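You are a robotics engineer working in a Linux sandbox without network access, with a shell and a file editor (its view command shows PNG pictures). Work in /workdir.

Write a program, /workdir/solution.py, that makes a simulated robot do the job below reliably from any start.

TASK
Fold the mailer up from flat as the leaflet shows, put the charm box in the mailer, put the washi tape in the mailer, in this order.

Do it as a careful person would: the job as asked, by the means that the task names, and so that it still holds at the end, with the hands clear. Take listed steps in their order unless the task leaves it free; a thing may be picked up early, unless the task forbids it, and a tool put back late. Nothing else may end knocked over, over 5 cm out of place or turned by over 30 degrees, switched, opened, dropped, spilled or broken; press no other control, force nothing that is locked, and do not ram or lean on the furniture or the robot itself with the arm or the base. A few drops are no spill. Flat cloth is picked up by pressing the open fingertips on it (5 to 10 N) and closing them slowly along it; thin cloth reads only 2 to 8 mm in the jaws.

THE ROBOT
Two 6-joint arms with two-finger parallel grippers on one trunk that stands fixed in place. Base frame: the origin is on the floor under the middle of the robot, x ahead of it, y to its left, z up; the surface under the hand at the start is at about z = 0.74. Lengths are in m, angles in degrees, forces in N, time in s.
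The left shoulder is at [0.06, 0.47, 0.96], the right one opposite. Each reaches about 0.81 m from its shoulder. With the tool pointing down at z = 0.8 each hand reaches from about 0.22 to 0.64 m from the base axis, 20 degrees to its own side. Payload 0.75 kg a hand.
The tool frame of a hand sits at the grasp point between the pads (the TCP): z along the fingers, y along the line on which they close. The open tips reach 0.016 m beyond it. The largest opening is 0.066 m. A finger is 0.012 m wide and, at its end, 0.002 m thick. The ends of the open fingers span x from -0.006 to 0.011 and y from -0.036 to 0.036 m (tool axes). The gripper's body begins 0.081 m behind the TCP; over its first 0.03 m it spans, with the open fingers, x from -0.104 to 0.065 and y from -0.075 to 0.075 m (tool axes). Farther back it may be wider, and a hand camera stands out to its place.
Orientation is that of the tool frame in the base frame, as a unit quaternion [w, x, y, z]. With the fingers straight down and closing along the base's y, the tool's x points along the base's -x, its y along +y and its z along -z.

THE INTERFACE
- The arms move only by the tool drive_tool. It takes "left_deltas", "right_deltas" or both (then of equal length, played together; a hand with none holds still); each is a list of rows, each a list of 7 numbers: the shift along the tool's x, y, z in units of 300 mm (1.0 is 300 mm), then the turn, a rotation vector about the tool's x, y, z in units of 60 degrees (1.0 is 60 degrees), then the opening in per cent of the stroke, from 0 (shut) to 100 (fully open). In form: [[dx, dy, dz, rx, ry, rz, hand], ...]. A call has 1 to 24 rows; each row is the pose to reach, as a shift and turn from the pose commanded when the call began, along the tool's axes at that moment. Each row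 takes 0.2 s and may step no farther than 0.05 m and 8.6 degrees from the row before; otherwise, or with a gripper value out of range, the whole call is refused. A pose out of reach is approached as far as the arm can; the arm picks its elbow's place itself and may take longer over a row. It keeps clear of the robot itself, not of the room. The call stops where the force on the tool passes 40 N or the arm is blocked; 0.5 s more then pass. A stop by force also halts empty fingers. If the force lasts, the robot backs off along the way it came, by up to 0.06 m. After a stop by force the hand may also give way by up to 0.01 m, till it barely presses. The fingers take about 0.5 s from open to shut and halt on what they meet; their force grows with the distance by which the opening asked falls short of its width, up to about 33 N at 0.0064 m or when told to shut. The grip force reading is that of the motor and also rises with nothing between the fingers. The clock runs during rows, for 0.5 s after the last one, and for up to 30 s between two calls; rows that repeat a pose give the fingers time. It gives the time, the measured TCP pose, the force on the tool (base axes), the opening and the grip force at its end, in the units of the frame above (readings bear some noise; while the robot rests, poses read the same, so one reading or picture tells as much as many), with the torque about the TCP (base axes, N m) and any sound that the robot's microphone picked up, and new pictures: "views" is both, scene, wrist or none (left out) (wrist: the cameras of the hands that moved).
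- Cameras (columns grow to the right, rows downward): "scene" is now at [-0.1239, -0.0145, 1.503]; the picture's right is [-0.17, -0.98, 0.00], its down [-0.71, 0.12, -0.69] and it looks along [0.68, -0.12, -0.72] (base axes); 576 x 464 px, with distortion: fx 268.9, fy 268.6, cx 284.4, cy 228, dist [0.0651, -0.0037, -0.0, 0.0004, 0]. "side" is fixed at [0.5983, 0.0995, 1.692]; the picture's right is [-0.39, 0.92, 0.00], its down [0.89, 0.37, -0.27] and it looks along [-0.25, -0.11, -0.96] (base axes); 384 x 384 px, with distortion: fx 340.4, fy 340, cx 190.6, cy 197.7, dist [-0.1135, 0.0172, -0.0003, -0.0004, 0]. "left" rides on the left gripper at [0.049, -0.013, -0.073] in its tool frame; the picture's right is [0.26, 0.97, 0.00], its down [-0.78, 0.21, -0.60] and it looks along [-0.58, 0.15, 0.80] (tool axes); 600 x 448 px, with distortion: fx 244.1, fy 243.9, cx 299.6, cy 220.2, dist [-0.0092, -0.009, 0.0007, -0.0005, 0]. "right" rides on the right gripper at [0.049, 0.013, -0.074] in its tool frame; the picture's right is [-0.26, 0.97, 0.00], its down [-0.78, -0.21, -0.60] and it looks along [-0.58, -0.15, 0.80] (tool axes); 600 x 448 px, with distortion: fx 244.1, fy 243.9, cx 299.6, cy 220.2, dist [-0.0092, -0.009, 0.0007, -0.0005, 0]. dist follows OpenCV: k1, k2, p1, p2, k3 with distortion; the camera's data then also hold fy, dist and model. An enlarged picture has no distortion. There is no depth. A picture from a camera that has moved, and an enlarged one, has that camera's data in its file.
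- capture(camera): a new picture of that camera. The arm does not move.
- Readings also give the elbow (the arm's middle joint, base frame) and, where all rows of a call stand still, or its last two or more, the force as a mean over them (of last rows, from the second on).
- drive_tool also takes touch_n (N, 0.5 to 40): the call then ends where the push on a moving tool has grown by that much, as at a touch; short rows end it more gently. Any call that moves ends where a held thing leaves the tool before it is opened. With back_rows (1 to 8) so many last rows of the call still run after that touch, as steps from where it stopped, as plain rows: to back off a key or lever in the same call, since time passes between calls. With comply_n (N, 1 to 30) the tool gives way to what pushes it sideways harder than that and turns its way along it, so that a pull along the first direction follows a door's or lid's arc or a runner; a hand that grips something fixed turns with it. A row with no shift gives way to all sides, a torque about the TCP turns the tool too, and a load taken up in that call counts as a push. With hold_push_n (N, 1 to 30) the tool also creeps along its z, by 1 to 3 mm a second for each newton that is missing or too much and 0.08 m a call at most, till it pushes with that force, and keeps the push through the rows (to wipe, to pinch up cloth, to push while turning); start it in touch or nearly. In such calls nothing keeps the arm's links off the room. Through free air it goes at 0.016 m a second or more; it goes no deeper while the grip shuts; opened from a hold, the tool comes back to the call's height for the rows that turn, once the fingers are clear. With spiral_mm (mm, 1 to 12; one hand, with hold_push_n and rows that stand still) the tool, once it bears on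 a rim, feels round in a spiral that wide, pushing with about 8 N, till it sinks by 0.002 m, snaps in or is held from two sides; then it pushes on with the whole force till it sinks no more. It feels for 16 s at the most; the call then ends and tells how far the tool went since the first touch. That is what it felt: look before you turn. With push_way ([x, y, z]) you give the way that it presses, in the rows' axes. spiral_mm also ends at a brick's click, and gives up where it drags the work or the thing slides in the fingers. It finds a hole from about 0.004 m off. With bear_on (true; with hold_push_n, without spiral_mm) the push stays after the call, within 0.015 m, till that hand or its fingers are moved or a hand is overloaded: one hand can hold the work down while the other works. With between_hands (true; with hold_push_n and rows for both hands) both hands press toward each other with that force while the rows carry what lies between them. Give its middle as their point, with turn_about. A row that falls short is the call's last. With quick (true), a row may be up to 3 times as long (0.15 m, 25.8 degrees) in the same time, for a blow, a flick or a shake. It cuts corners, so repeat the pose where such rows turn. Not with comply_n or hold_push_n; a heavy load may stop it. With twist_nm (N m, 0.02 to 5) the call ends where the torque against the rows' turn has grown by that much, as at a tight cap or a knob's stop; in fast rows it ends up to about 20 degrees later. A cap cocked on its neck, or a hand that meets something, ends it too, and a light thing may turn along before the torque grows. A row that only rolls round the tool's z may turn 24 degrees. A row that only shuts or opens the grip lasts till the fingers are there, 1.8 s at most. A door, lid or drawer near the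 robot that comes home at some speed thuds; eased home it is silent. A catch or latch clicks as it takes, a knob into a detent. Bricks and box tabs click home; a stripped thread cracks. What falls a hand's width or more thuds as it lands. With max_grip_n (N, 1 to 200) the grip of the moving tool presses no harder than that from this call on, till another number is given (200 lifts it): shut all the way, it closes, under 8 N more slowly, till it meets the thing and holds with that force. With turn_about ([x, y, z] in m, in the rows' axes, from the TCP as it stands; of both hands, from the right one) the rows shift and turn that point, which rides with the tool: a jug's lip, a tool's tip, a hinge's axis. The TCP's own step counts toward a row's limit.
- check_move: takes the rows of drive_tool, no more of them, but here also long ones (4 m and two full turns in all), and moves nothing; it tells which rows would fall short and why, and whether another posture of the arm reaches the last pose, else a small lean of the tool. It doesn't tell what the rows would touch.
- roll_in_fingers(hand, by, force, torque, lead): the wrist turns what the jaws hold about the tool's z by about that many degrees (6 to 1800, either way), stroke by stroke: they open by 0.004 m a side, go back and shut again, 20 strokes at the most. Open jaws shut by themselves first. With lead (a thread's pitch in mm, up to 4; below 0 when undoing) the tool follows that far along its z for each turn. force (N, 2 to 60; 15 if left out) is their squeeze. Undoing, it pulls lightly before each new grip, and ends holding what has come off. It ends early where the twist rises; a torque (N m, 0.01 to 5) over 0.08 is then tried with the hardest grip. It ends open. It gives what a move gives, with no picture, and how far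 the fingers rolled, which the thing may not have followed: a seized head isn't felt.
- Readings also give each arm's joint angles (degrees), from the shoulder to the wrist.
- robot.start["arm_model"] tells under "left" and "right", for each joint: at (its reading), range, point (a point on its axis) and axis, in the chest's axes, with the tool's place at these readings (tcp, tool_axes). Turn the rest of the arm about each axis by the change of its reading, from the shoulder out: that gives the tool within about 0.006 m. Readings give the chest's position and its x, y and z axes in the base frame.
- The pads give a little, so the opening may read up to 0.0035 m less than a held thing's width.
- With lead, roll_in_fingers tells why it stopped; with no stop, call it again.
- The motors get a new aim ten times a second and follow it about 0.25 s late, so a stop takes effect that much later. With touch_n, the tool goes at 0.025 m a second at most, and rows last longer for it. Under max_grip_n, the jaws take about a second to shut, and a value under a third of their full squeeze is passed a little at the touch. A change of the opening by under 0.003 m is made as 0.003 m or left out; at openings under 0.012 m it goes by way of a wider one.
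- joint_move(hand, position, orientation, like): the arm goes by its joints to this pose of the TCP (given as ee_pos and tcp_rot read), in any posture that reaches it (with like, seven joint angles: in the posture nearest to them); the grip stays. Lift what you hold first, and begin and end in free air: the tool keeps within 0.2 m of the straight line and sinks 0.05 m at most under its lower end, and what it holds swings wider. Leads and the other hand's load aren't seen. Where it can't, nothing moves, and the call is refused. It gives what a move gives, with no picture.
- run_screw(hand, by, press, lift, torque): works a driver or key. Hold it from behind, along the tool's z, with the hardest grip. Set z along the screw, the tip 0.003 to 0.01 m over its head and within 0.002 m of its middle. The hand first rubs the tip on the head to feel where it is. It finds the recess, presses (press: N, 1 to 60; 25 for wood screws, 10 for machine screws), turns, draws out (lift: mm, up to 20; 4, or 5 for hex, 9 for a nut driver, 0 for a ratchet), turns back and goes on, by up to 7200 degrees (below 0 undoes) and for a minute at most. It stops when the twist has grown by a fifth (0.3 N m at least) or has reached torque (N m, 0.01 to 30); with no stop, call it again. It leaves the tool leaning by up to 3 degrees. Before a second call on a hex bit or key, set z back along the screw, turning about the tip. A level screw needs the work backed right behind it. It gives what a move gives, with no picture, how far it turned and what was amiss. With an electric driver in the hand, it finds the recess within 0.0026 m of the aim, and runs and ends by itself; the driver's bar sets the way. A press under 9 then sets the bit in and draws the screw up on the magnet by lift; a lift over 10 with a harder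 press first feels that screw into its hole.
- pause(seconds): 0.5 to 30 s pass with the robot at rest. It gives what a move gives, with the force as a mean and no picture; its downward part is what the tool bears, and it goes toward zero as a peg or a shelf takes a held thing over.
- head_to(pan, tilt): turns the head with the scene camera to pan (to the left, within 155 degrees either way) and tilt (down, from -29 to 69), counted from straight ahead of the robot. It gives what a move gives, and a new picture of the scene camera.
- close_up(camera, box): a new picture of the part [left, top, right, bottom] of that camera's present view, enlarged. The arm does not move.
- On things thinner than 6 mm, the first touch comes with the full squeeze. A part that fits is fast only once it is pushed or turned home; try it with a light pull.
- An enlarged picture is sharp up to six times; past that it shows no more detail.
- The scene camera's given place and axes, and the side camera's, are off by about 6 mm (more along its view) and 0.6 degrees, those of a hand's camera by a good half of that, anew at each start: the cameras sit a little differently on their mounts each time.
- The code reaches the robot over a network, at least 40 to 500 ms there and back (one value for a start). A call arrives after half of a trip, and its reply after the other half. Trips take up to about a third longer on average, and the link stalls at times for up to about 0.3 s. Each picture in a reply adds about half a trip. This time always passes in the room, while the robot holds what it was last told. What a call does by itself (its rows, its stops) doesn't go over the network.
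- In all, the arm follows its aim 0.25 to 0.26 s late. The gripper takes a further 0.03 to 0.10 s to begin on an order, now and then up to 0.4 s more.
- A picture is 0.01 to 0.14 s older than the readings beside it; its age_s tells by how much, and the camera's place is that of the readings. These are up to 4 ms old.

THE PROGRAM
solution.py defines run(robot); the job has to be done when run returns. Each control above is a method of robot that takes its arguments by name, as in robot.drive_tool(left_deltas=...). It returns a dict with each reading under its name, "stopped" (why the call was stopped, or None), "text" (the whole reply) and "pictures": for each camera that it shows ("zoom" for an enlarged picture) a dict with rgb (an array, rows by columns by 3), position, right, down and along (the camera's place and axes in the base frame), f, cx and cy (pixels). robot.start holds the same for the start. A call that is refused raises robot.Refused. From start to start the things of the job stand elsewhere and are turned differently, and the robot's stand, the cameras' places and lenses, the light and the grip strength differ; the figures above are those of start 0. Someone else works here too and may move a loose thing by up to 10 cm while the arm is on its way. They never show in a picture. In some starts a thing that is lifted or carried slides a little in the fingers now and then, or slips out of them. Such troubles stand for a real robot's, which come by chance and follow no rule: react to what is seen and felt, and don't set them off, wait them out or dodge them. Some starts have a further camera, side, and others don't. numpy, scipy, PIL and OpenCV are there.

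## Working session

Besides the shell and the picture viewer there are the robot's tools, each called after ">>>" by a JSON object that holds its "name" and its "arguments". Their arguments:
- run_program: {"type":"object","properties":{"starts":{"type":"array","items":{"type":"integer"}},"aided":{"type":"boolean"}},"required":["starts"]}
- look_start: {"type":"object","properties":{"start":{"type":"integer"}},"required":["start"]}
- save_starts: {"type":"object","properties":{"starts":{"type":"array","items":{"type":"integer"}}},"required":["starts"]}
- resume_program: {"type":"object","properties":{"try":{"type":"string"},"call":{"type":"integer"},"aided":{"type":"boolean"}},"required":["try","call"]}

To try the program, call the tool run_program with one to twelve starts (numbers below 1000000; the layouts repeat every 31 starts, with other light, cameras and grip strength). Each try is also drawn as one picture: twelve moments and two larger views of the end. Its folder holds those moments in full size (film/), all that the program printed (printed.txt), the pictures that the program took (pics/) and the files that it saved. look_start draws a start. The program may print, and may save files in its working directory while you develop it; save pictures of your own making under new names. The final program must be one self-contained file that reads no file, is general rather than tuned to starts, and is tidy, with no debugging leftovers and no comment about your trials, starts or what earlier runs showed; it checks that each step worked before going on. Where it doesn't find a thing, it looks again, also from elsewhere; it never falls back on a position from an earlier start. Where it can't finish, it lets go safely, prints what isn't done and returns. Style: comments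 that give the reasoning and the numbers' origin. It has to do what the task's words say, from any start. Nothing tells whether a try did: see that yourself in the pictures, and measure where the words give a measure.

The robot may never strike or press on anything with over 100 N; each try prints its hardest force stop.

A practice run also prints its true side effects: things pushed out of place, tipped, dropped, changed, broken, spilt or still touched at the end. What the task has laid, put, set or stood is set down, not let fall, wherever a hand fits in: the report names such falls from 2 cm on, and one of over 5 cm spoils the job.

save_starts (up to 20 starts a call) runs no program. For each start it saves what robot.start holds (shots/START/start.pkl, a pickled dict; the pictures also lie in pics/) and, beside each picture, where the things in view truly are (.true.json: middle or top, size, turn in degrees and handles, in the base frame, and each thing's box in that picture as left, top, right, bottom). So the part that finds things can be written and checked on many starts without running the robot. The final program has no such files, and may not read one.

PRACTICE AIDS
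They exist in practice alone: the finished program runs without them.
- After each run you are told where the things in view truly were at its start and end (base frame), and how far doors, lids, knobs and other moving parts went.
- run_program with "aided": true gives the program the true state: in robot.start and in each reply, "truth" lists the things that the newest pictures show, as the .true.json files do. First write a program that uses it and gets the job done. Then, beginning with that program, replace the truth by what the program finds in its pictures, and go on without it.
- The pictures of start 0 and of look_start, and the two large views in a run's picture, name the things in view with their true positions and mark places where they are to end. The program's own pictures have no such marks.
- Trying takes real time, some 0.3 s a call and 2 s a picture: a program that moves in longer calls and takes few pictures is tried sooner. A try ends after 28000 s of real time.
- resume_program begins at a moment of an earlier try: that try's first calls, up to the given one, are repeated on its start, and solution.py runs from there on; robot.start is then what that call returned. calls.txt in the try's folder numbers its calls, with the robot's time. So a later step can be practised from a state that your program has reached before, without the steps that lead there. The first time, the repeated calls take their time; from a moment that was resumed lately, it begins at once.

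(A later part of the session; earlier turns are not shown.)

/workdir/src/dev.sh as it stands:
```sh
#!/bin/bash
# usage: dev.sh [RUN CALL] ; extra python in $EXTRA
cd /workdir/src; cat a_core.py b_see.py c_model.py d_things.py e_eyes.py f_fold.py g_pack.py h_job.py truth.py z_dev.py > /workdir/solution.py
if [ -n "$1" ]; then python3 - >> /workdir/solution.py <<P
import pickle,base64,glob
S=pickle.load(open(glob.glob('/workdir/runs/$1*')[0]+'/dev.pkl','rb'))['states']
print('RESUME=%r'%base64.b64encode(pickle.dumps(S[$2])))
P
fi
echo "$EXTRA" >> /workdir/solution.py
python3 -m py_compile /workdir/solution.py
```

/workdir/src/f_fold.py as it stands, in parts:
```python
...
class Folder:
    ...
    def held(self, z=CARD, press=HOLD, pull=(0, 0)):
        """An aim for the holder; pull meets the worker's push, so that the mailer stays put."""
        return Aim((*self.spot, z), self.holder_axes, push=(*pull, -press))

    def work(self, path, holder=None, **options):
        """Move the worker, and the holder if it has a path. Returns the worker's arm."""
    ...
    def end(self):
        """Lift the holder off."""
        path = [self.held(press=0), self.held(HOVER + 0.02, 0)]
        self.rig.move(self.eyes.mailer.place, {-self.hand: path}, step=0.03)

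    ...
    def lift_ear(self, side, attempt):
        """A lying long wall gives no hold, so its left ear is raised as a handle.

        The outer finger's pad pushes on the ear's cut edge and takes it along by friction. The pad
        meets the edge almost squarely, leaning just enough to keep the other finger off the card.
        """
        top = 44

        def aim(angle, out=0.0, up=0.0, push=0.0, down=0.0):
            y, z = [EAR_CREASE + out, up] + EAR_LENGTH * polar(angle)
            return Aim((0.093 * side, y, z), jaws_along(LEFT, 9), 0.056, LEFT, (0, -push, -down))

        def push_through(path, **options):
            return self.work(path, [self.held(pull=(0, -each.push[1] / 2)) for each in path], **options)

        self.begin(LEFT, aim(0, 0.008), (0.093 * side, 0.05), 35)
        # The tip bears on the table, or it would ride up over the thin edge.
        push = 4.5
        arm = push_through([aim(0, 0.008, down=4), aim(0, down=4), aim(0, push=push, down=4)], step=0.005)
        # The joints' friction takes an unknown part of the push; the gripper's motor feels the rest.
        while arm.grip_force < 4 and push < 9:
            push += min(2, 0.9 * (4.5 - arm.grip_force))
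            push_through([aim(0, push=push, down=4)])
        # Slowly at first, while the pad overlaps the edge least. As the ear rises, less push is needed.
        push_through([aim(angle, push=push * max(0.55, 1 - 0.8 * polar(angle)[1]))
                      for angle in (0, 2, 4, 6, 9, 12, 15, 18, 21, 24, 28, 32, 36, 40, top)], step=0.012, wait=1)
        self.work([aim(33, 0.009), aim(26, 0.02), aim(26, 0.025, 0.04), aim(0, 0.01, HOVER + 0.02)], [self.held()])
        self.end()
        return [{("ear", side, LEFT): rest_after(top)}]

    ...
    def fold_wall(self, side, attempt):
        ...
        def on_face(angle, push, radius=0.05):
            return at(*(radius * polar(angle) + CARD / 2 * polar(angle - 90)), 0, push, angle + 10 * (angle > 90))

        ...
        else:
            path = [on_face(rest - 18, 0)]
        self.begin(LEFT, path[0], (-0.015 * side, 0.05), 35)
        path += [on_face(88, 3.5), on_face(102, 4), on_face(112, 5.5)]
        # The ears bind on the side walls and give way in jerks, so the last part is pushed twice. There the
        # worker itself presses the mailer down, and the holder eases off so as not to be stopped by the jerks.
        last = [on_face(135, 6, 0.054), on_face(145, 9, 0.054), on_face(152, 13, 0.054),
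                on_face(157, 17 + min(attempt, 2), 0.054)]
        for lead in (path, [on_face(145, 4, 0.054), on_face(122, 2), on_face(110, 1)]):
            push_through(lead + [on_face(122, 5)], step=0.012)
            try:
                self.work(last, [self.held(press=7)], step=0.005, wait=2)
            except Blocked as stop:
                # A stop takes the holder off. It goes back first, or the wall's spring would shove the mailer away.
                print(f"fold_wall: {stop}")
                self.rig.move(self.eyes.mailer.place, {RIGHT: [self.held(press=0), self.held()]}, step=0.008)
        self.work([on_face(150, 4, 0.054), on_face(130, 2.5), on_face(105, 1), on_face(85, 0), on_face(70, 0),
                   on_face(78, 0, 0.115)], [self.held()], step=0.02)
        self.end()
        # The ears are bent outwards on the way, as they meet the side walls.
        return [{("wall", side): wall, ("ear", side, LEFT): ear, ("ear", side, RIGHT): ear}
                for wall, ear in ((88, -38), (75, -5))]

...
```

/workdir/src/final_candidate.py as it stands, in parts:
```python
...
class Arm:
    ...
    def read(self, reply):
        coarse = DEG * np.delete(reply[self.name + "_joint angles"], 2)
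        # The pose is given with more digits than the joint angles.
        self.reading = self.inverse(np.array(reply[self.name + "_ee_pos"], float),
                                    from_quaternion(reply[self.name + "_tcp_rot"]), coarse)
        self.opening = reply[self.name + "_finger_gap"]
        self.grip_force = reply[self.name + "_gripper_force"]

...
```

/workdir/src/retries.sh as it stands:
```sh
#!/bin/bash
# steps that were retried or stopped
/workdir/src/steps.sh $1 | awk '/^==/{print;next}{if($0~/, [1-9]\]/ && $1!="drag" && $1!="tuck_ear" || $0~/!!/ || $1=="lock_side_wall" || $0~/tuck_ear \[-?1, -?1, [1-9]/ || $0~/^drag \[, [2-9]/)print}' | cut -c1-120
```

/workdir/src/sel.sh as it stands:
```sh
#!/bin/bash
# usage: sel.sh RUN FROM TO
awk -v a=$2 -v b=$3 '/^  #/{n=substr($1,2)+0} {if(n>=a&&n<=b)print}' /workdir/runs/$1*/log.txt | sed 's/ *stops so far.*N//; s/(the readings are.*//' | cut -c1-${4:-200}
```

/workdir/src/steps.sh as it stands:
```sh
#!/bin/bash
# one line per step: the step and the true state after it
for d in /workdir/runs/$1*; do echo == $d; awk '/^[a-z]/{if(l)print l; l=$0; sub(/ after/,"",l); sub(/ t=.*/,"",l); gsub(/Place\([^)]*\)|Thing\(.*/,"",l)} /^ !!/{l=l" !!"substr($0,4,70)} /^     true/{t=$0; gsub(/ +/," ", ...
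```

>>> {"name": "run_program", "arguments": {"starts": [310,621,933,1244,1556,1868,2179,2490], "aided": true}}

```text
start 310: the program ran to its end; ended at 678 s after 323 calls; force stops 0; side effects: none; picture: runs/074_start310/film.png
truly, at the start (base frame, m): mailer middle [0.406, 0.003, 0.741], turned -105.0 degrees; charm box middle [0.522, 0.284, 0.753], turned 86.0 degrees; mailer inside top [0.41, 0.002, 0.743], turned -105.0 degrees; washi tape middle [0.509, -0.24, 0.75], turned 11.0 degrees; mailer right outer wall middle [0.369, -0.132, 0.741], turned to 0.0 degrees (shut 90.0, open 0.0); mailer right wall top middle [0.36, -0.165, 0.741], turned to 0.0 degrees (shut 90.0, open 0.0); mailer right front ear middle [0.277, -0.101, 0.741], turned to 0.0 degrees (shut 90.0, open 0.0); mailer right inner wall middle [0.351, -0.198, 0.741], turned to 0.0 degrees (shut 90.0, open 0.0); mailer left front ear middle [0.348, 0.159, 0.741], turned to 0.0 degrees (shut 90.0, open 0.0); mailer right back ear middle [0.464, -0.152, 0.741], turned to 0.0 degrees (shut 90.0, open 0.0); mailer front wall middle [0.312, 0.029, 0.741], turned to 0.0 degrees (shut 90.0, open 0.0); mailer left outer wall middle [0.443, 0.138, 0.741], turned to 0.0 degrees (shut 90.0, open 0.0); mailer left wall top middle [0.452, 0.172, 0.741], turned to 0.0 degrees (shut 90.0, open 0.0); mailer left inner wall middle [0.461, 0.205, 0.741], turned to 0.0 degrees (shut 90.0, open 0.0); mailer back wall middle [0.501, -0.023, 0.741], turned to 0.0 degrees (shut 90.0, open 0.0); mailer left back ear middle [0.535, 0.108, 0.741], turned to 0.0 degrees (shut 90.0, open 0.0)
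truly, at the end (base frame, m): mailer middle [0.46, 0.01, 0.741], turned -96.0 degrees; charm box middle [0.462, 0.036, 0.756], turned 83.0 degrees; mailer inside top [0.464, 0.01, 0.743], turned -96.0 degrees; washi tape middle [0.456, -0.03, 0.753], turned 60.0 degrees; mailer right wall top middle [0.448, -0.094, 0.805], turned to 80.2 degrees (shut 90.0, open 0.0); mailer left wall top middle [0.471, 0.115, 0.805], turned to 80.0 degrees (shut 90.0, open 0.0); mailer left front ear middle [0.435, 0.119, 0.772], turned to 89.6 degrees (shut 90.0, open 0.0); mailer right outer wall middle [0.448, -0.098, 0.773], turned to 89.6 degrees (shut 90.0, open 0.0); mailer right front ear middle [0.412, -0.09, 0.772], turned to 89.6 degrees (shut 90.0, open 0.0); mailer right inner wall middle [0.448, -0.091, 0.775], turned to 99.1 degrees (shut 90.0, open 0.0); mailer left outer wall middle [0.472, 0.118, 0.773], turned to 89.6 degrees (shut 90.0, open 0.0); mailer left inner wall middle [0.471, 0.111, 0.775], turned to 99.3 degrees (shut 90.0, open 0.0); mailer right back ear middle [0.485, -0.098, 0.772], turned to 89.6 degrees (shut 90.0, open 0.0); mailer left back ear middle [0.508, 0.111, 0.772], turned to 89.6 degrees (shut 90.0, open 0.0); sequin pot middle [0.58, -0.28, 0.759], turned -90.0 degrees; mailer front wall middle [0.393, 0.017, 0.773], turned to 89.9 degrees (shut 90.0, open 0.0)
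truly, parts that move: mailer right outer wall turns from 90 (shut) to 0 (open) degrees: 0 at the start, -0.1 to 90.3 on the way, 89.6 at the end; mailer right wall top turns from 90 (shut) to 0 (open) degrees: 0 at the start, 0 to 99.4 on the way, 80.2 at the end; mailer right front ear turns from 90 (shut) to 0 (open) degrees: 0 at the start, -76.2 to 172 on the way, 89.6 at the end; mailer right inner wall turns from 90 (shut) to 0 (open) degrees: 0 at the start, 0 to 109.1 on the way, 99.1 at the end; mailer left front ear turns from 90 (shut) to 0 (open) degrees: 0 at the start, -76.2 to 172 on the way, 89.6 at the end; mailer right back ear turns from 90 (shut) to 0 (open) degrees: 0 at the start, -77.3 to 172 on the way, 89.6 at the end; mailer front wall turns from 90 (shut) to 0 (open) degrees: 0 at the start, -0.1 to 160.7 on the way, 89.9 at the end; mailer left outer wall turns from 90 (shut) to 0 (open) degrees: 0 at the start, -2.9 to 90 on the way, 89.6 at the end
The mailer is folded, and the charm box and the washi tape are in it.

start 621: the program ran to its end; ended at 655 s after 303 calls; force stops 0; side effects: none; picture: runs/074_start621/film.png
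truly, at the start (base frame, m): mailer middle [0.393, 0.081, 0.741], turned -123.0 degrees; charm box middle [0.369, 0.342, 0.753], turned 58.0 degrees; mailer inside top [0.396, 0.078, 0.743], turned -123.0 degrees; washi tape middle [0.318, -0.252, 0.75], turned 15.0 degrees; mailer right outer wall middle [0.317, -0.037, 0.741], turned to 0.0 degrees (shut 90.0, open 0.0); mailer right wall top middle [0.298, -0.066, 0.741], turned to 0.0 degrees (shut 90.0, open 0.0); mailer right back ear middle [0.401, -0.085, 0.741], turned to 0.0 degrees (shut 90.0, open 0.0); mailer right inner wall middle [0.279, -0.095, 0.741], turned to 0.0 degrees (shut 90.0, open 0.0); mailer left front ear middle [0.384, 0.246, 0.741], turned to 0.0 degrees (shut 90.0, open 0.0); mailer right front ear middle [0.238, 0.02, 0.741], turned to 0.0 degrees (shut 90.0, open 0.0); mailer back wall middle [0.475, 0.027, 0.741], turned to 0.0 degrees (shut 90.0, open 0.0); mailer left wall top middle [0.487, 0.227, 0.741], turned to 0.0 degrees (shut 90.0, open 0.0); mailer left inner wall middle [0.506, 0.256, 0.741], turned to 0.0 degrees (shut 90.0, open 0.0); mailer left outer wall middle [0.469, 0.198, 0.741], turned to 0.0 degrees (shut 90.0, open 0.0); mailer front wall middle [0.31, 0.134, 0.741], turned to 0.0 degrees (shut 90.0, open 0.0); mailer left back ear middle [0.547, 0.141, 0.741], turned to 0.0 degrees (shut 90.0, open 0.0)
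truly, at the end (base frame, m): mailer middle [0.463, 0.008, 0.741], turned -96.0 degrees; charm box middle [0.469, 0.036, 0.756], turned 84.0 degrees; mailer inside top [0.467, 0.008, 0.743], turned -96.0 degrees; washi tape middle [0.46, -0.033, 0.753], turned 41.0 degrees; mailer right wall top middle [0.453, -0.096, 0.805], turned to 80.3 degrees (shut 90.0, open 0.0); mailer left wall top middle [0.473, 0.113, 0.805], turned to 80.0 degrees (shut 90.0, open 0.0); mailer left front ear middle [0.437, 0.117, 0.772], turned to 89.6 degrees (shut 90.0, open 0.0); sequin pot middle [0.53, -0.28, 0.759], turned -90.0 degrees; mailer right outer wall middle [0.452, -0.1, 0.773], turned to 89.6 degrees (shut 90.0, open 0.0); mailer left outer wall middle [0.473, 0.116, 0.773], turned to 89.6 degrees (shut 90.0, open 0.0); mailer right front ear middle [0.416, -0.093, 0.772], turned to 89.6 degrees (shut 90.0, open 0.0); mailer left inner wall middle [0.473, 0.109, 0.775], turned to 99.2 degrees (shut 90.0, open 0.0); mailer right inner wall middle [0.453, -0.093, 0.775], turned to 99.0 degrees (shut 90.0, open 0.0); mailer right back ear middle [0.489, -0.1, 0.772], turned to 89.6 degrees (shut 90.0, open 0.0); mailer left back ear middle [0.51, 0.109, 0.772], turned to 89.6 degrees (shut 90.0, open 0.0); mailer front wall middle [0.397, 0.015, 0.773], turned to 90.2 degrees (shut 90.0, open 0.0)
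truly, parts that move: mailer right outer wall turns from 90 (shut) to 0 (open) degrees: 0 at the start, -0.1 to 90.4 on the way, 89.6 at the end; mailer right wall top turns from 90 (shut) to 0 (open) degrees: 0 at the start, 0 to 99.5 on the way, 80.3 at the end; mailer right back ear turns from 90 (shut) to 0 (open) degrees: 0 at the start, -77.5 to 172 on the way, 89.6 at the end; mailer right inner wall turns from 90 (shut) to 0 (open) degrees: 0 at the start, 0 to 109.1 on the way, 99 at the end; mailer left front ear turns from 90 (shut) to 0 (open) degrees: 0 at the start, -75.8 to 172 on the way, 89.6 at the end; mailer right front ear turns from 90 (shut) to 0 (open) degrees: 0 at the start, -75.8 to 172 on the way, 89.6 at the end; mailer back wall turns from 90 (shut) to 0 (open) degrees: 0 at the start, 0 to 161.1 on the way, 89.3 at the end; mailer left wall top turns from 90 (shut) to 0 (open) degrees: 0 at the start, 0 to 98.4 on the way, 80 at the end
The mailer is folded, and the charm box and the washi tape are in it.

start 933: the program ran to its end; ended at 734 s after 299 calls; force stops 0; side effects: none; picture: runs/074_start933/film.png
truly, at the start (base frame, m): mailer middle [0.448, -0.043, 0.741], turned -94.0 degrees; charm box middle [0.389, 0.324, 0.753], turned 138.0 degrees; mailer inside top [0.452, -0.044, 0.743], turned -94.0 degrees; washi tape middle [0.384, -0.335, 0.75], turned -81.0 degrees; mailer right wall top middle [0.436, -0.218, 0.741], turned to 0.0 degrees (shut 90.0, open 0.0); mailer right outer wall middle [0.438, -0.183, 0.741], turned to 0.0 degrees (shut 90.0, open 0.0); mailer right inner wall middle [0.433, -0.252, 0.741], turned to 0.0 degrees (shut 90.0, open 0.0); mailer right front ear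 middle [0.342, -0.171, 0.741], turned to 0.0 degrees (shut 90.0, open 0.0); mailer left front ear middle [0.362, 0.098, 0.741], turned to 0.0 degrees (shut 90.0, open 0.0); mailer right back ear middle [0.535, -0.185, 0.741], turned to 0.0 degrees (shut 90.0, open 0.0); sequin pot middle [0.53, -0.33, 0.759], turned -90.0 degrees; mailer left outer wall middle [0.459, 0.096, 0.741], turned to 0.0 degrees (shut 90.0, open 0.0); mailer left wall top middle [0.461, 0.131, 0.741], turned to 0.0 degrees (shut 90.0, open 0.0); mailer front wall middle [0.351, -0.036, 0.741], turned to 0.0 degrees (shut 90.0, open 0.0); mailer left inner wall middle [0.464, 0.165, 0.741], turned to 0.0 degrees (shut 90.0, open 0.0); mailer back wall middle [0.546, -0.051, 0.741], turned to 0.0 degrees (shut 90.0, open 0.0)
truly, at the end (base frame, m): mailer middle [0.448, -0.004, 0.741], turned -97.0 degrees; charm box middle [0.448, 0.024, 0.756], turned 173.0 degrees; mailer inside top [0.451, -0.004, 0.743], turned -97.0 degrees; washi tape middle [0.444, -0.048, 0.753], turned -35.0 degrees; mailer right wall top middle [0.435, -0.108, 0.805], turned to 80.2 degrees (shut 90.0, open 0.0); mailer left wall top middle [0.46, 0.101, 0.805], turned to 80.1 degrees (shut 90.0, open 0.0); mailer left front ear middle [0.424, 0.105, 0.771], turned to 89.6 degrees (shut 90.0, open 0.0); mailer right outer wall middle [0.435, -0.112, 0.773], turned to 89.6 degrees (shut 90.0, open 0.0); mailer right front ear middle [0.399, -0.104, 0.771], turned to 89.6 degrees (shut 90.0, open 0.0); mailer right inner wall middle [0.436, -0.104, 0.775], turned to 99.1 degrees (shut 90.0, open 0.0); mailer left outer wall middle [0.46, 0.104, 0.773], turned to 89.6 degrees (shut 90.0, open 0.0); mailer left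 inner wall middle [0.459, 0.097, 0.775], turned to 99.1 degrees (shut 90.0, open 0.0); mailer right back ear middle [0.472, -0.112, 0.772], turned to 89.6 degrees (shut 90.0, open 0.0); sequin pot middle [0.53, -0.33, 0.759], turned -90.0 degrees; mailer left back ear middle [0.496, 0.096, 0.772], turned to 89.6 degrees (shut 90.0, open 0.0); mailer front wall middle [0.382, 0.004, 0.773], turned to 90.6 degrees (shut 90.0, open 0.0)
truly, parts that move: mailer right wall top turns from 90 (shut) to 0 (open) degrees: 0 at the start, 0 to 99.3 on the way, 80.2 at the end; mailer right outer wall turns from 90 (shut) to 0 (open) degrees: 0 at the start, -0.1 to 90.4 on the way, 89.6 at the end; mailer right inner wall turns from 90 (shut) to 0 (open) degrees: 0 at the start, 0 to 109.3 on the way, 99.1 at the end; mailer right front ear turns from 90 (shut) to 0 (open) degrees: 0 at the start, -77.1 to 172 on the way, 89.6 at the end; mailer left front ear turns from 90 (shut) to 0 (open) degrees: 0 at the start, -77.1 to 172 on the way, 89.6 at the end; mailer right back ear turns from 90 (shut) to 0 (open) degrees: 0 at the start, -77.1 to 172 on the way, 89.6 at the end; mailer left outer wall turns from 90 (shut) to 0 (open) degrees: 0 at the start, -3.6 to 90.4 on the way, 89.6 at the end; mailer left wall top turns from 90 (shut) to 0 (open) degrees: 0 at the start, 0 to 99 on the way, 80.1 at the end
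The mailer is folded, and the charm box and the washi tape are in it.

start 1244: the program ran to its end; ended at 789 s after 330 calls; force stops 2, the hardest at 40 N; side effects: none; picture: runs/074_start1244/film.png
truly, at the start (base frame, m): mailer middle [0.459, -0.025, 0.741], turned -95.0 degrees; charm box middle [0.36, 0.286, 0.753], turned 15.0 degrees; mailer inside top [0.463, -0.025, 0.743], turned -95.0 degrees; washi tape middle [0.398, -0.37, 0.75], turned -54.0 degrees; mailer left front ear middle [0.374, 0.118, 0.741], turned to 0.0 degrees (shut 90.0, open 0.0); mailer right front ear middle [0.351, -0.151, 0.741], turned to 0.0 degrees (shut 90.0, open 0.0); mailer right wall top middle [0.444, -0.199, 0.741], turned to 0.0 degrees (shut 90.0, open 0.0); mailer right outer wall middle [0.447, -0.164, 0.741], turned to 0.0 degrees (shut 90.0, open 0.0); mailer right inner wall middle [0.441, -0.233, 0.741], turned to 0.0 degrees (shut 90.0, open 0.0); mailer front wall middle [0.361, -0.016, 0.741], turned to 0.0 degrees (shut 90.0, open 0.0); mailer left outer wall middle [0.47, 0.115, 0.741], turned to 0.0 degrees (shut 90.0, open 0.0); mailer left wall top middle [0.473, 0.149, 0.741], turned to 0.0 degrees (shut 90.0, open 0.0); mailer left inner wall middle [0.476, 0.184, 0.741], turned to 0.0 degrees (shut 90.0, open 0.0); mailer right back ear middle [0.544, -0.167, 0.741], turned to 0.0 degrees (shut 90.0, open 0.0); mailer left back ear middle [0.566, 0.101, 0.741], turned to 0.0 degrees (shut 90.0, open 0.0); sequin pot middle [0.53, -0.38, 0.759], turned -90.0 degrees
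truly, at the end (base frame, m): mailer middle [0.461, 0.002, 0.741], turned -97.0 degrees; charm box middle [0.461, 0.029, 0.756], turned 83.0 degrees; mailer inside top [0.465, 0.002, 0.743], turned -97.0 degrees; washi tape middle [0.458, -0.038, 0.753], turned -2.0 degrees; mailer right wall top middle [0.448, -0.102, 0.805], turned to 80.6 degrees (shut 90.0, open 0.0); mailer left wall top middle [0.475, 0.107, 0.805], turned to 80.2 degrees (shut 90.0, open 0.0); mailer right outer wall middle [0.448, -0.105, 0.773], turned to 89.6 degrees (shut 90.0, open 0.0); mailer right front ear middle [0.412, -0.097, 0.772], turned to 89.6 degrees (shut 90.0, open 0.0); mailer right inner wall middle [0.449, -0.098, 0.775], turned to 98.6 degrees (shut 90.0, open 0.0); mailer left front ear middle [0.439, 0.111, 0.772], turned to 89.6 degrees (shut 90.0, open 0.0); mailer right back ear middle [0.485, -0.107, 0.772], turned to 89.6 degrees (shut 90.0, open 0.0); mailer left outer wall middle [0.475, 0.11, 0.773], turned to 89.6 degrees (shut 90.0, open 0.0); mailer left inner wall middle [0.474, 0.103, 0.775], turned to 99.1 degrees (shut 90.0, open 0.0); mailer left back ear middle [0.511, 0.102, 0.772], turned to 89.6 degrees (shut 90.0, open 0.0); sequin pot middle [0.53, -0.38, 0.759], turned -90.0 degrees; mailer front wall middle [0.396, 0.011, 0.773], turned to 90.4 degrees (shut 90.0, open 0.0)
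truly, parts that move: mailer left front ear turns from 90 (shut) to 0 (open) degrees: 0 at the start, -77.5 to 172 on the way, 89.6 at the end; mailer right front ear turns from 90 (shut) to 0 (open) degrees: 0 at the start, -77.5 to 172 on the way, 89.6 at the end; mailer right wall top turns from 90 (shut) to 0 (open) degrees: 0 at the start, 0 to 98 on the way, 80.6 at the end; mailer right outer wall turns from 90 (shut) to 0 (open) degrees: 0 at the start, -0.1 to 90.1 on the way, 89.6 at the end; mailer right inner wall turns from 90 (shut) to 0 (open) degrees: 0 at the start, -0.1 to 108.6 on the way, 98.6 at the end; mailer front wall turns from 90 (shut) to 0 (open) degrees: 0 at the start, 0 to 161.2 on the way, 90.4 at the end; mailer left outer wall turns from 90 (shut) to 0 (open) degrees: 0 at the start, -3.1 to 90.4 on the way, 89.6 at the end; mailer left wall top turns from 90 (shut) to 0 (open) degrees: 0 at the start, 0 to 99.1 on the way, 80.2 at the end
fold_wall: stopped in row 7 (right hand): the force on the tool passed its limit at 40 N (the readings are from after the stop); the commanded pose is now the measured one
fold_wall: stopped in row 7 (right hand): the force on the tool passed its limit at 40 N (the readings are from after the stop); the commanded pose is now the measured one
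The mailer is folded, and the charm box and the washi tape are in it.

start 1556: the program ran to its end; ended at 701 s after 315 calls; force stops 0; side effects: none; picture: runs/074_start1556/film.png
truly, at the start (base frame, m): mailer middle [0.413, 0.034, 0.741], turned -118.0 degrees; charm box middle [0.317, 0.338, 0.753], turned 29.0 degrees; mailer inside top [0.416, 0.032, 0.743], turned -118.0 degrees; washi tape middle [0.318, -0.324, 0.75], turned 140.0 degrees; mailer left front ear middle [0.391, 0.199, 0.741], turned to 0.0 degrees (shut 90.0, open 0.0); mailer right back ear middle [0.434, -0.131, 0.741], turned to 0.0 degrees (shut 90.0, open 0.0); mailer right wall top middle [0.33, -0.12, 0.741], turned to 0.0 degrees (shut 90.0, open 0.0); mailer right inner wall middle [0.314, -0.15, 0.741], turned to 0.0 degrees (shut 90.0, open 0.0); mailer right outer wall middle [0.346, -0.089, 0.741], turned to 0.0 degrees (shut 90.0, open 0.0); mailer left outer wall middle [0.479, 0.157, 0.741], turned to 0.0 degrees (shut 90.0, open 0.0); mailer left wall top middle [0.495, 0.188, 0.741], turned to 0.0 degrees (shut 90.0, open 0.0); mailer front wall middle [0.326, 0.08, 0.741], turned to 0.0 degrees (shut 90.0, open 0.0); mailer left inner wall middle [0.512, 0.218, 0.741], turned to 0.0 degrees (shut 90.0, open 0.0); sequin pot middle [0.53, -0.28, 0.759], turned -90.0 degrees; mailer right front ear middle [0.264, -0.039, 0.741], turned to 0.0 degrees (shut 90.0, open 0.0); mailer back wall middle [0.499, -0.012, 0.741], turned to 0.0 degrees (shut 90.0, open 0.0)
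truly, at the end (base frame, m): mailer middle [0.469, -0.006, 0.741], turned -96.0 degrees; charm box middle [0.471, 0.025, 0.756], turned -96.0 degrees; mailer inside top [0.473, -0.006, 0.743], turned -96.0 degrees; washi tape middle [0.465, -0.046, 0.753], turned 171.0 degrees; mailer right wall top middle [0.457, -0.11, 0.805], turned to 80.4 degrees (shut 90.0, open 0.0); mailer left wall top middle [0.48, 0.099, 0.805], turned to 80.0 degrees (shut 90.0, open 0.0); sequin pot middle [0.53, -0.28, 0.759], turned -90.0 degrees; mailer right outer wall middle [0.457, -0.114, 0.773], turned to 89.6 degrees (shut 90.0, open 0.0); mailer right front ear middle [0.421, -0.106, 0.772], turned to 89.6 degrees (shut 90.0, open 0.0); mailer left front ear middle [0.444, 0.103, 0.772], turned to 89.6 degrees (shut 90.0, open 0.0); mailer right inner wall middle [0.458, -0.106, 0.775], turned to 98.9 degrees (shut 90.0, open 0.0); mailer left outer wall middle [0.481, 0.102, 0.773], turned to 89.6 degrees (shut 90.0, open 0.0); mailer right back ear middle [0.494, -0.114, 0.772], turned to 89.6 degrees (shut 90.0, open 0.0); mailer left inner wall middle [0.48, 0.095, 0.775], turned to 99.2 degrees (shut 90.0, open 0.0); mailer left back ear middle [0.517, 0.095, 0.772], turned to 89.6 degrees (shut 90.0, open 0.0); mailer front wall middle [0.403, 0.002, 0.773], turned to 90.4 degrees (shut 90.0, open 0.0)
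truly, parts that move: mailer left front ear turns from 90 (shut) to 0 (open) degrees: 0 at the start, -76.9 to 172 on the way, 89.6 at the end; mailer right back ear turns from 90 (shut) to 0 (open) degrees: 0 at the start, -76.8 to 172 on the way, 89.6 at the end; mailer right wall top turns from 90 (shut) to 0 (open) degrees: 0 at the start, 0 to 97.9 on the way, 80.4 at the end; mailer right inner wall turns from 90 (shut) to 0 (open) degrees: 0 at the start, 0 to 109.1 on the way, 98.9 at the end; mailer right outer wall turns from 90 (shut) to 0 (open) degrees: 0 at the start, -0.1 to 90 on the way, 89.6 at the end; mailer left outer wall turns from 90 (shut) to 0 (open) degrees: 0 at the start, -2.5 to 90.2 on the way, 89.6 at the end; mailer left wall top turns from 90 (shut) to 0 (open) degrees: 0 at the start, 0 to 98.6 on the way, 80 at the end; mailer front wall turns from 90 (shut) to 0 (open) degrees: 0 at the start, -0.1 to 160.9 on the way, 90.4 at the end
The mailer is folded, and the charm box and the washi tape are in it.

start 1868: the program ran to its end; ended at 719 s after 314 calls; force stops 0; side effects: none; picture: runs/074_start1868/film.png
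truly, at the start (base frame, m): mailer middle [0.42, 0.023, 0.741], turned -121.0 degrees; charm box middle [0.496, 0.397, 0.753], turned 73.0 degrees; mailer inside top [0.424, 0.021, 0.743], turned -121.0 degrees; washi tape middle [0.587, -0.406, 0.75], turned -17.0 degrees; mailer front wall middle [0.336, 0.073, 0.741], turned to 0.0 degrees (shut 90.0, open 0.0); mailer left front ear middle [0.406, 0.188, 0.741], turned to 0.0 degrees (shut 90.0, open 0.0); mailer right inner wall middle [0.314, -0.157, 0.741], turned to 0.0 degrees (shut 90.0, open 0.0); mailer right wall top middle [0.331, -0.127, 0.741], turned to 0.0 degrees (shut 90.0, open 0.0); mailer right outer wall middle [0.349, -0.097, 0.741], turned to 0.0 degrees (shut 90.0, open 0.0); mailer right front ear middle [0.268, -0.044, 0.741], turned to 0.0 degrees (shut 90.0, open 0.0); mailer right back ear middle [0.435, -0.142, 0.741], turned to 0.0 degrees (shut 90.0, open 0.0); mailer left outer wall middle [0.492, 0.144, 0.741], turned to 0.0 degrees (shut 90.0, open 0.0); mailer left wall top middle [0.51, 0.173, 0.741], turned to 0.0 degrees (shut 90.0, open 0.0); mailer left inner wall middle [0.527, 0.203, 0.741], turned to 0.0 degrees (shut 90.0, open 0.0); mailer back wall middle [0.505, -0.027, 0.741], turned to 0.0 degrees (shut 90.0, open 0.0); mailer left back ear middle [0.572, 0.09, 0.741], turned to 0.0 degrees (shut 90.0, open 0.0)
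truly, at the end (base frame, m): mailer middle [0.458, 0.002, 0.741], turned -98.0 degrees; charm box middle [0.461, 0.03, 0.756], turned 83.0 degrees; mailer inside top [0.462, 0.001, 0.743], turned -98.0 degrees; washi tape middle [0.452, -0.042, 0.753], turned -28.0 degrees; mailer right wall top middle [0.443, -0.103, 0.805], turned to 80.1 degrees (shut 90.0, open 0.0); mailer left wall top middle [0.472, 0.106, 0.805], turned to 80.8 degrees (shut 90.0, open 0.0); mailer left front ear middle [0.436, 0.111, 0.772], turned to 89.6 degrees (shut 90.0, open 0.0); mailer right outer wall middle [0.443, -0.106, 0.773], turned to 89.6 degrees (shut 90.0, open 0.0); mailer right inner wall middle [0.444, -0.099, 0.775], turned to 99.2 degrees (shut 90.0, open 0.0); mailer right front ear middle [0.407, -0.097, 0.772], turned to 89.6 degrees (shut 90.0, open 0.0); mailer left outer wall middle [0.473, 0.109, 0.773], turned to 89.6 degrees (shut 90.0, open 0.0); mailer left inner wall middle [0.472, 0.102, 0.775], turned to 98.4 degrees (shut 90.0, open 0.0); mailer right back ear middle [0.48, -0.108, 0.772], turned to 89.6 degrees (shut 90.0, open 0.0); sequin pot middle [0.53, -0.33, 0.759], turned -90.0 degrees; mailer left back ear middle [0.509, 0.101, 0.772], turned to 89.6 degrees (shut 90.0, open 0.0); mailer front wall middle [0.392, 0.011, 0.773], turned to 90.1 degrees (shut 90.0, open 0.0)
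truly, parts that move: mailer front wall turns from 90 (shut) to 0 (open) degrees: 0 at the start, -0.1 to 160.5 on the way, 90.1 at the end; mailer left front ear turns from 90 (shut) to 0 (open) degrees: 0 at the start, -75.6 to 172 on the way, 89.6 at the end; mailer right inner wall turns from 90 (shut) to 0 (open) degrees: 0 at the start, -0.1 to 109 on the way, 99.2 at the end; mailer right wall top turns from 90 (shut) to 0 (open) degrees: 0 at the start, 0 to 99.5 on the way, 80.1 at the end; mailer right outer wall turns from 90 (shut) to 0 (open) degrees: 0 at the start, -0.1 to 90.4 on the way, 89.6 at the end; mailer right front ear turns from 90 (shut) to 0 (open) degrees: 0 at the start, -75.6 to 172 on the way, 89.6 at the end; mailer right back ear turns from 90 (shut) to 0 (open) degrees: 0 at the start, -77 to 172 on the way, 89.6 at the end; mailer left outer wall turns from 90 (shut) to 0 (open) degrees: 0 at the start, -2.9 to 90.4 on the way, 89.6 at the end
carry: the charm box is not between the fingers
The mailer is folded, and the charm box and the washi tape are in it.

start 2179: the program ran to its end; ended at 861 s after 345 calls; force stops 2, the hardest at 40 N; side effects: none; picture: runs/074_start2179/film.png
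truly, at the start (base frame, m): mailer middle [0.437, 0.065, 0.741], turned 100.0 degrees; charm box middle [0.306, 0.335, 0.753], turned -137.0 degrees; mailer inside top [0.433, 0.064, 0.743], turned 100.0 degrees; washi tape middle [0.309, -0.369, 0.75], turned 48.0 degrees; mailer right outer wall middle [0.412, 0.203, 0.741], turned to 0.0 degrees (shut 90.0, open 0.0); mailer right back ear middle [0.318, 0.18, 0.741], turned to 0.0 degrees (shut 90.0, open 0.0); mailer right wall top middle [0.406, 0.237, 0.741], turned to 0.0 degrees (shut 90.0, open 0.0); mailer right inner wall middle [0.4, 0.271, 0.741], turned to 0.0 degrees (shut 90.0, open 0.0); mailer right front ear middle [0.508, 0.214, 0.741], turned to 0.0 degrees (shut 90.0, open 0.0); mailer back wall middle [0.34, 0.047, 0.741], turned to 0.0 degrees (shut 90.0, open 0.0); mailer left back ear middle [0.365, -0.085, 0.741], turned to 0.0 degrees (shut 90.0, open 0.0); mailer front wall middle [0.533, 0.082, 0.741], turned to 0.0 degrees (shut 90.0, open 0.0); mailer left wall top middle [0.467, -0.107, 0.741], turned to 0.0 degrees (shut 90.0, open 0.0); mailer left inner wall middle [0.474, -0.141, 0.741], turned to 0.0 degrees (shut 90.0, open 0.0); mailer left outer wall middle [0.461, -0.073, 0.741], turned to 0.0 degrees (shut 90.0, open 0.0); sequin pot middle [0.53, -0.28, 0.759], turned -90.0 degrees
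truly, at the end (base frame, m): mailer middle [0.464, 0.012, 0.741], turned 85.0 degrees; charm box middle [0.465, 0.041, 0.756], turned 85.0 degrees; mailer inside top [0.46, 0.012, 0.743], turned 85.0 degrees; washi tape middle [0.463, -0.035, 0.753], turned 9.0 degrees; mailer left wall top middle [0.454, -0.093, 0.805], turned to 80.1 degrees (shut 90.0, open 0.0); mailer right wall top middle [0.475, 0.116, 0.805], turned to 80.4 degrees (shut 90.0, open 0.0); mailer right back ear middle [0.438, 0.12, 0.772], turned to 89.6 degrees (shut 90.0, open 0.0); sequin pot middle [0.53, -0.28, 0.759], turned -90.0 degrees; mailer left outer wall middle [0.454, -0.096, 0.773], turned to 89.6 degrees (shut 90.0, open 0.0); mailer left back ear middle [0.418, -0.089, 0.772], turned to 89.6 degrees (shut 90.0, open 0.0); mailer left inner wall middle [0.455, -0.089, 0.775], turned to 99.2 degrees (shut 90.0, open 0.0); mailer right outer wall middle [0.475, 0.12, 0.773], turned to 89.6 degrees (shut 90.0, open 0.0); mailer right inner wall middle [0.474, 0.113, 0.775], turned to 98.9 degrees (shut 90.0, open 0.0); mailer left front ear middle [0.491, -0.096, 0.772], turned to 89.6 degrees (shut 90.0, open 0.0); mailer right front ear middle [0.511, 0.113, 0.772], turned to 89.6 degrees (shut 90.0, open 0.0); mailer back wall middle [0.398, 0.018, 0.773], turned to 89.9 degrees (shut 90.0, open 0.0)
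truly, parts that move: mailer right outer wall turns from 90 (shut) to 0 (open) degrees: 0 at the start, -3.6 to 90.5 on the way, 89.6 at the end; mailer right back ear turns from 90 (shut) to 0 (open) degrees: 0 at the start, -78.7 to 172 on the way, 89.6 at the end; mailer right wall top turns from 90 (shut) to 0 (open) degrees: 0 at the start, 0 to 99.3 on the way, 80.4 at the end; mailer right inner wall turns from 90 (shut) to 0 (open) degrees: 0 at the start, -0.1 to 106.3 on the way, 98.9 at the end; mailer right front ear turns from 90 (shut) to 0 (open) degrees: 0 at the start, -78.9 to 172 on the way, 89.6 at the end; mailer back wall turns from 90 (shut) to 0 (open) degrees: 0 at the start, -0.1 to 161.5 on the way, 89.9 at the end; mailer left back ear turns from 90 (shut) to 0 (open) degrees: 0 at the start, -78.7 to 172 on the way, 89.6 at the end; mailer front wall turns from 90 (shut) to 0 (open) degrees: 0 at the start, 0 to 161.7 on the way, 89.2 at the end
fold_wall: stopped in row 3 (right hand): the force on the tool passed its limit at 40 N (the readings are from after the stop); the commanded pose is now the measured one
fold_wall: stopped in row 10 (right hand): the force on the tool passed its limit at 40 N (the readings are from after the stop); the commanded pose is now the measured one
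The mailer is folded, and the charm box and the washi tape are in it.

start 2490: the program ran to its end; ended at 709 s after 299 calls; force stops 0; side effects: none; picture: runs/074_start2490/film.png
truly, at the start (base frame, m): mailer middle [0.45, -0.025, 0.741], turned 114.0 degrees; charm box middle [0.397, 0.365, 0.753], turned 79.0 degrees; mailer inside top [0.447, -0.027, 0.743], turned 114.0 degrees; washi tape middle [0.443, -0.398, 0.75], turned -177.0 degrees; mailer right inner wall middle [0.364, 0.165, 0.741], turned to 0.0 degrees (shut 90.0, open 0.0); mailer right wall top middle [0.378, 0.134, 0.741], turned to 0.0 degrees (shut 90.0, open 0.0); mailer right outer wall middle [0.393, 0.102, 0.741], turned to 0.0 degrees (shut 90.0, open 0.0); mailer right back ear middle [0.307, 0.058, 0.741], turned to 0.0 degrees (shut 90.0, open 0.0); mailer back wall middle [0.361, -0.066, 0.741], turned to 0.0 degrees (shut 90.0, open 0.0); mailer left back ear middle [0.418, -0.188, 0.741], turned to 0.0 degrees (shut 90.0, open 0.0); mailer right front ear middle [0.483, 0.138, 0.741], turned to 0.0 degrees (shut 90.0, open 0.0); mailer left outer wall middle [0.508, -0.153, 0.741], turned to 0.0 degrees (shut 90.0, open 0.0); mailer left wall top middle [0.522, -0.185, 0.741], turned to 0.0 degrees (shut 90.0, open 0.0); sequin pot middle [0.48, -0.33, 0.759], turned -90.0 degrees; mailer left inner wall middle [0.536, -0.216, 0.741], turned to 0.0 degrees (shut 90.0, open 0.0); mailer front wall middle [0.54, 0.015, 0.741], turned to 0.0 degrees (shut 90.0, open 0.0)
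truly, at the end (base frame, m): mailer middle [0.463, 0.005, 0.741], turned 84.0 degrees; charm box middle [0.468, 0.03, 0.756], turned 83.0 degrees; mailer inside top [0.459, 0.005, 0.743], turned 84.0 degrees; washi tape middle [0.457, -0.038, 0.753], turned -169.0 degrees; mailer left wall top middle [0.452, -0.1, 0.805], turned to 80.6 degrees (shut 90.0, open 0.0); mailer right wall top middle [0.475, 0.109, 0.805], turned to 80.5 degrees (shut 90.0, open 0.0); sequin pot middle [0.48, -0.33, 0.759], turned -90.0 degrees; mailer right back ear middle [0.439, 0.113, 0.772], turned to 89.6 degrees (shut 90.0, open 0.0); mailer left outer wall middle [0.451, -0.103, 0.773], turned to 89.6 degrees (shut 90.0, open 0.0); mailer left back ear middle [0.416, -0.096, 0.772], turned to 89.6 degrees (shut 90.0, open 0.0); mailer left inner wall middle [0.452, -0.096, 0.775], turned to 98.7 degrees (shut 90.0, open 0.0); mailer right outer wall middle [0.475, 0.113, 0.773], turned to 89.6 degrees (shut 90.0, open 0.0); mailer right inner wall middle [0.475, 0.106, 0.775], turned to 98.8 degrees (shut 90.0, open 0.0); mailer left front ear middle [0.489, -0.104, 0.772], turned to 89.6 degrees (shut 90.0, open 0.0); mailer right front ear middle [0.512, 0.105, 0.772], turned to 89.6 degrees (shut 90.0, open 0.0); mailer back wall middle [0.397, 0.012, 0.773], turned to 90.1 degrees (shut 90.0, open 0.0)
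truly, parts that move: mailer right inner wall turns from 90 (shut) to 0 (open) degrees: 0 at the start, 0 to 109.4 on the way, 98.8 at the end; mailer right wall top turns from 90 (shut) to 0 (open) degrees: 0 at the start, 0 to 99.3 on the way, 80.5 at the end; mailer right outer wall turns from 90 (shut) to 0 (open) degrees: 0 at the start, -1.5 to 90.4 on the way, 89.6 at the end; mailer right back ear turns from 90 (shut) to 0 (open) degrees: 0 at the start, -68.2 to 172 on the way, 89.6 at the end; mailer back wall turns from 90 (shut) to 0 (open) degrees: 0 at the start, -0.1 to 158.2 on the way, 90.1 at the end; mailer left back ear turns from 90 (shut) to 0 (open) degrees: 0 at the start, -62.9 to 172 on the way, 89.6 at the end; mailer right front ear turns from 90 (shut) to 0 (open) degrees: 0 at the start, -75.3 to 172 on the way, 89.6 at the end; mailer left outer wall turns from 90 (shut) to 0 (open) degrees: 0 at the start, 0 to 90.4 on the way, 89.6 at the end
The mailer is folded, and the charm box and the washi tape are in it.
```

```bash
cd /workdir/src; ./retries.sh 074
```

```text
== /workdir/runs/074_start1244
flatten_ear [1, 1] #90 -> 20 nan | 9 0 0 0 | 0 0 0 1
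fold_wall [-1, 1] #173 -> nan 92 | -39 -39 -40 -40 | 0 0 -0 0
== /workdir/runs/074_start1556
== /workdir/runs/074_start1868
flatten_ear [1, 1] #85 -> 21 nan | 10 0 0 0 | 0 0 0 1
carry [ !! carry: Moved the charm box is not between the fingers
== /workdir/runs/074_start2179
lift_ear [1, 1] #63 -> nan 0 | 25 0 0 0 | 0 0 0 0
flatten_ear [1, 1] #99 -> 21 nan | 16 0 0 0 | 0 0 0 0
fold_wall [1, 0] #106 !! fold_wall: Blocked stopped in row 3 (right hand): the force on the to
fold_wall [1, 1] #133 -> 94 nan | -40 -40 0 1 | 0 0 0 0
== /workdir/runs/074_start2490
== /workdir/runs/074_start310
== /workdir/runs/074_start621
== /workdir/runs/074_start933
```

```bash
cd /workdir/src; ./sel.sh 074_start2179 105 116 200 | grep -v "est \|^ conf"; grep -n "stopped in row" ../runs/074_start2179/log.txt ../runs/074_start1244/log.txt | grep -v "held thing" | cut -c1-230; ./sel.sh 074_start1244 153 162 190 | grep "^  #"
```

```text
  #105 t=242 18r L(0 198 141) e(0 -2 1) g66.0/0.1 F5 R(-3 -200 139) e(-3 -0 -1) g65.8/0.2 F6  21 nan | 16 0 0 0 | 0 0 0 0 rim 0/0 @397,17,6 
 LOOK #106 (396.4 14.0 5.4) wrong 0.004 cpu 2.4 err(-0.3 -3.4 -0.2)
     true   21  nan |  16    0    0    0 |   0    0    0    0
fold_wall [1, 0] after #106 t=241.5
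  #107 t=249 17r L(117 39 115) e(-2 -1 0) g46.0/0.2 F12 R(-13 -51 109) e(2 -1 -1) g0.0/24.5 F6  21 0 | 16 0 nan 0 | 0 0 0 0 rim 0/0 @397,17,6 
  #109 t=252 11r L(119 41 12) e(-0 1 -3) g46.0/0.1 F7 R(-13 -48 4) e(2 2 1) g0.0/24.3 F21  21 0 | 16 0 0 0 | -0 0 0 0 rim 0/0 @397,18,6 
  #110 t=256 15r L(31 45 51) e(12 5 7) g47.1/3.8 F14 R(-15 -47 4) e(0 3 1) g0.0/24.1 F26  102 0 | 16 0 0 0 | -2 0 1 0 rim 1/0 @393,20,8 
  #111 t=260 11r L(-0 48 25) e(5 8 1) g46.6/2.5 F23 R(-15 -47 4) e(-0 3 1) g0.0/24.5 F13  150 0 | -37 -36 0 1 | 0 0 1 1 rim 1/1 @392,20,8 
  #112 t=261 9r L(-4 48 20) e(-23 8 -24) g45.8/0.0 F6 R(-16 -43 7) e(-1 7 4) g0.0/0.0 F1  157 0 | -62 -62 0 1 | 0 1 1 1 rim 1/1 @391,21,9 stopped in row 3 (right hand): the force on the tool passed it
 !! fold_wall: Blocked stopped in row 3 (right hand): the force on the tool passed its limit at 40 N 
withdraw [] after #112 t=260.8
  #113 t=264 9r L(-4 64 126) e(-1 1 -4) g57.9/0.0 F4  85 0 | -31 -31 0 1 | -0 -0 1 1 rim 1/1 @363,24,17 
  #114 t=267 10r R(-18 -69 125) e(2 -2 -5) g0.0/0.0 F3  85 0 | -31 -31 0 1 | -0 -0 1 1 rim 1/1 @363,23,16 
  #115 t=271 17r L(-0 200 140) e(-0 0 -0) g63.8/0.0 F6 R(-2 -202 139) e(-2 -2 -1) g66.0/0.0 F5  85 nan | -31 -31 0 1 | -0 -0 1 1 rim 1/1 @363,23,16 
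 LOOK #116 (362.4 19.4 16.2) wrong 0.004 cpu 4.4 err(-0.2 -3.7 -0.2)
     true   85  nan | -31  -31    0    1 |  -0   -0    1    1
make_room [] after #116 t=271.2
../runs/074_start2179/log.txt:136:  #112 t=261 9r L(-4 48 20) e(-23 8 -24) g45.8/0.0 F6 R(-16 -43 7) e(-1 7 4) g0.0/0.0 F1  157 0 | -62 -62 0 1 | 0 1 1 1 rim 1/1 @391,21,9 stopped in row 3 (right hand): the force on the tool passe
../runs/074_start2179/log.txt:137: !! fold_wall: Blocked stopped in row 3 (right hand): the force on the tool passed its limit at 40 N (the readings are from after the stop); the commanded pose is now the measured one
../runs/074_start2179/log.txt:173:  #138 t=318 11r L(-4 45 22) e(1 5 -2) g43.8/0.1 F4 R(-15 -45 7) e(-0 5 4) g0.0/0.1 F1  159 0 | -70 -70 0 1 | 0 1 0 0 rim 0/0 @399,15,8 stopped in row 10 (right hand): the force on the tool passed
../runs/074_start1244/log.txt:195:  #156 t=362 11r L(-0 38 35) e(-5 -2 11) g44.0/0.5 F4 R(18 -45 8) e(3 5 5) g0.0/0.1 F1  89 142 | -39 -39 -16 -14 | 0 1 1 0 rim 1/0 @469,4,-9 stopped in row 7 (right hand): the force on the tool pa
../runs/074_start1244/log.txt:198:  #159 t=368 11r L(-4 40 30) e(-9 0 6) g44.3/1.9 F5 R(16 -52 5) e(1 -2 2) g0.0/0.0 F3  89 141 | -39 -39 -16 -14 | 0 1 0 0 rim 0/0 @470,1,-10 stopped in row 7 (right hand): the force on the tool pa
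  #154 t=356 11r L(-120 40 13) e(-1 0 -1) g46.0/0.1 F2 R(15 -48 4) e(0 2 1) g0.0/23.1 F17  89 19 | -39 -39 10 1 | -0 0 0 1 rim 1/1 @463,4,-6 
  #155 t=359 15r L(-19 36 45) e(-1 -4 0) g44.3/1.7 F10 R(15 -48 4) e(0 2 1) g0.0/23.3 F18  89 123 | -39 -39 1 0 | -0 0 1 1 rim 1/1 @463,3,-6 
  #156 t=362 11r L(-0 38 35) e(-5 -2 11) g44.0/0.5 F4 R(18 -45 8) e(3 5 5) g0.0/0.1 F1  89 142 | -39 -39 -16 -14 | 0 1 1 0 rim 1/0 @469,4,-9 stopped in row 7 (right hand): the force on the t
  #157 t=364 5r R(17 -50 4) e(2 -0 1) g0.0/0.1 F14  89 139 | -39 -39 -13 -11 | 0 1 0 0 rim 1/0 @469,3,-9 
  #158 t=366 6r L(-18 42 40) e(1 2 -4) g44.2/1.3 F9 R(16 -52 4) e(1 -2 1) g0.0/0.1 F17  89 117 | -39 -39 -3 -1 | 0 1 0 0 rim 1/0 @469,2,-10 
  #159 t=368 11r L(-4 40 30) e(-9 0 6) g44.3/1.9 F5 R(16 -52 5) e(1 -2 2) g0.0/0.0 F3  89 141 | -39 -39 -16 -14 | 0 1 0 0 rim 0/0 @470,1,-10 stopped in row 7 (right hand): the force on the t
  #160 t=370 5r R(18 -51 4) e(3 -1 1) g0.0/0.0 F21  89 139 | -39 -39 -12 -10 | 0 1 0 0 rim 0/0 @470,1,-10 
  #161 t=372 10r L(-69 42 112) e(1 2 -1) g43.9/0.1 F4 R(18 -51 3) e(3 -1 0) g0.0/0.1 F24  89 80 | -39 -39 -3 -1 | 0 0 0 0 rim 0/0 @470,1,-10 
  #162 t=375 8r R(15 -50 120) e(0 0 0) g0.0/0.1 F3  89 80 | -39 -39 -3 -1 | 0 0 0 0 rim 0/0 @471,2,-10 
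```

```bash
cd /workdir/src; python3 - <<'E'
s=open('f_fold.py').read()
a="for lead in (path, [on_face(145, 4, 0.054), on_face(122, 2), on_face(110, 1)]):"
assert a in s
s=s.replace(a,"for lead in (path, [on_face(122, 2), on_face(110, 1)]):")
a="""                self.work(last, [self.held(press=7)], step=0.005, wait=2)
"""
s=s.replace(a,a+"""                self.work([on_face(147, 4, 0.054)])
""")
a=s[s.index("        self.work([on_face(150, 4, 0.054)"):s.index("        self.end()\n        # The ears are bent")]
s=s.replace(a,"""        self.work([on_face(130, 2.5), on_face(105, 1), on_face(85, 0), on_face(70, 0), on_face(78, 0, 0.115)],
                  [self.held()], step=0.02)
""")
open('f_fold.py','w').write(s)
E
sed -n '/def fold_wall/,/def tuck_ear/p' f_fold.py | tail -28; EXTRA= ./dev.sh
```

```text
        if rest < 65:
            path = [at(WALL_HEIGHT + 0.012, 0.008, 12), on_edge(rest, 0.019, 0)]
            path += [on_edge(*step) for step in ((40, 0.019, 1.5), (55, 0.018, 3), (70, 0.015, 3.3)) if step[0] > rest]
        else:
            path = [on_face(rest - 18, 0)]
        self.begin(LEFT, path[0], (-0.015 * side, 0.05), 35)
        path += [on_face(88, 3.5), on_face(102, 4), on_face(112, 5.5)]
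        # The ears bind on the side walls and give way in jerks, so the last part is pushed twice. There the
        # worker itself presses the mailer down, and the holder eases off so as not to be stopped by the jerks.
        last = [on_face(135, 6, 0.054), on_face(145, 9, 0.054), on_face(152, 13, 0.054),
                on_face(157, 17 + min(attempt, 2), 0.054)]
        for lead in (path, [on_face(122, 2), on_face(110, 1)]):
            push_through(lead + [on_face(122, 5)], step=0.012)
            try:
                self.work(last, [self.held(press=7)], step=0.005, wait=2)
                self.work([on_face(147, 4, 0.054)])
            except Blocked as stop:
                # A stop takes the holder off. It goes back first, or the wall's spring would shove the mailer away.
                print(f"fold_wall: {stop}")
                self.rig.move(self.eyes.mailer.place, {RIGHT: [self.held(press=0), self.held()]}, step=0.008)
        self.work([on_face(130, 2.5), on_face(105, 1), on_face(85, 0), on_face(70, 0), on_face(78, 0, 0.115)],
                  [self.held()], step=0.02)
        self.end()
        # The ears are bent outwards on the way, as they meet the side walls.
        return [{("wall", side): wall, ("ear", side, LEFT): ear, ("ear", side, RIGHT): ear}
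                for wall, ear in ((88, -38), (75, -5))]

    def tuck_ear(self, side, end, attempt):
```

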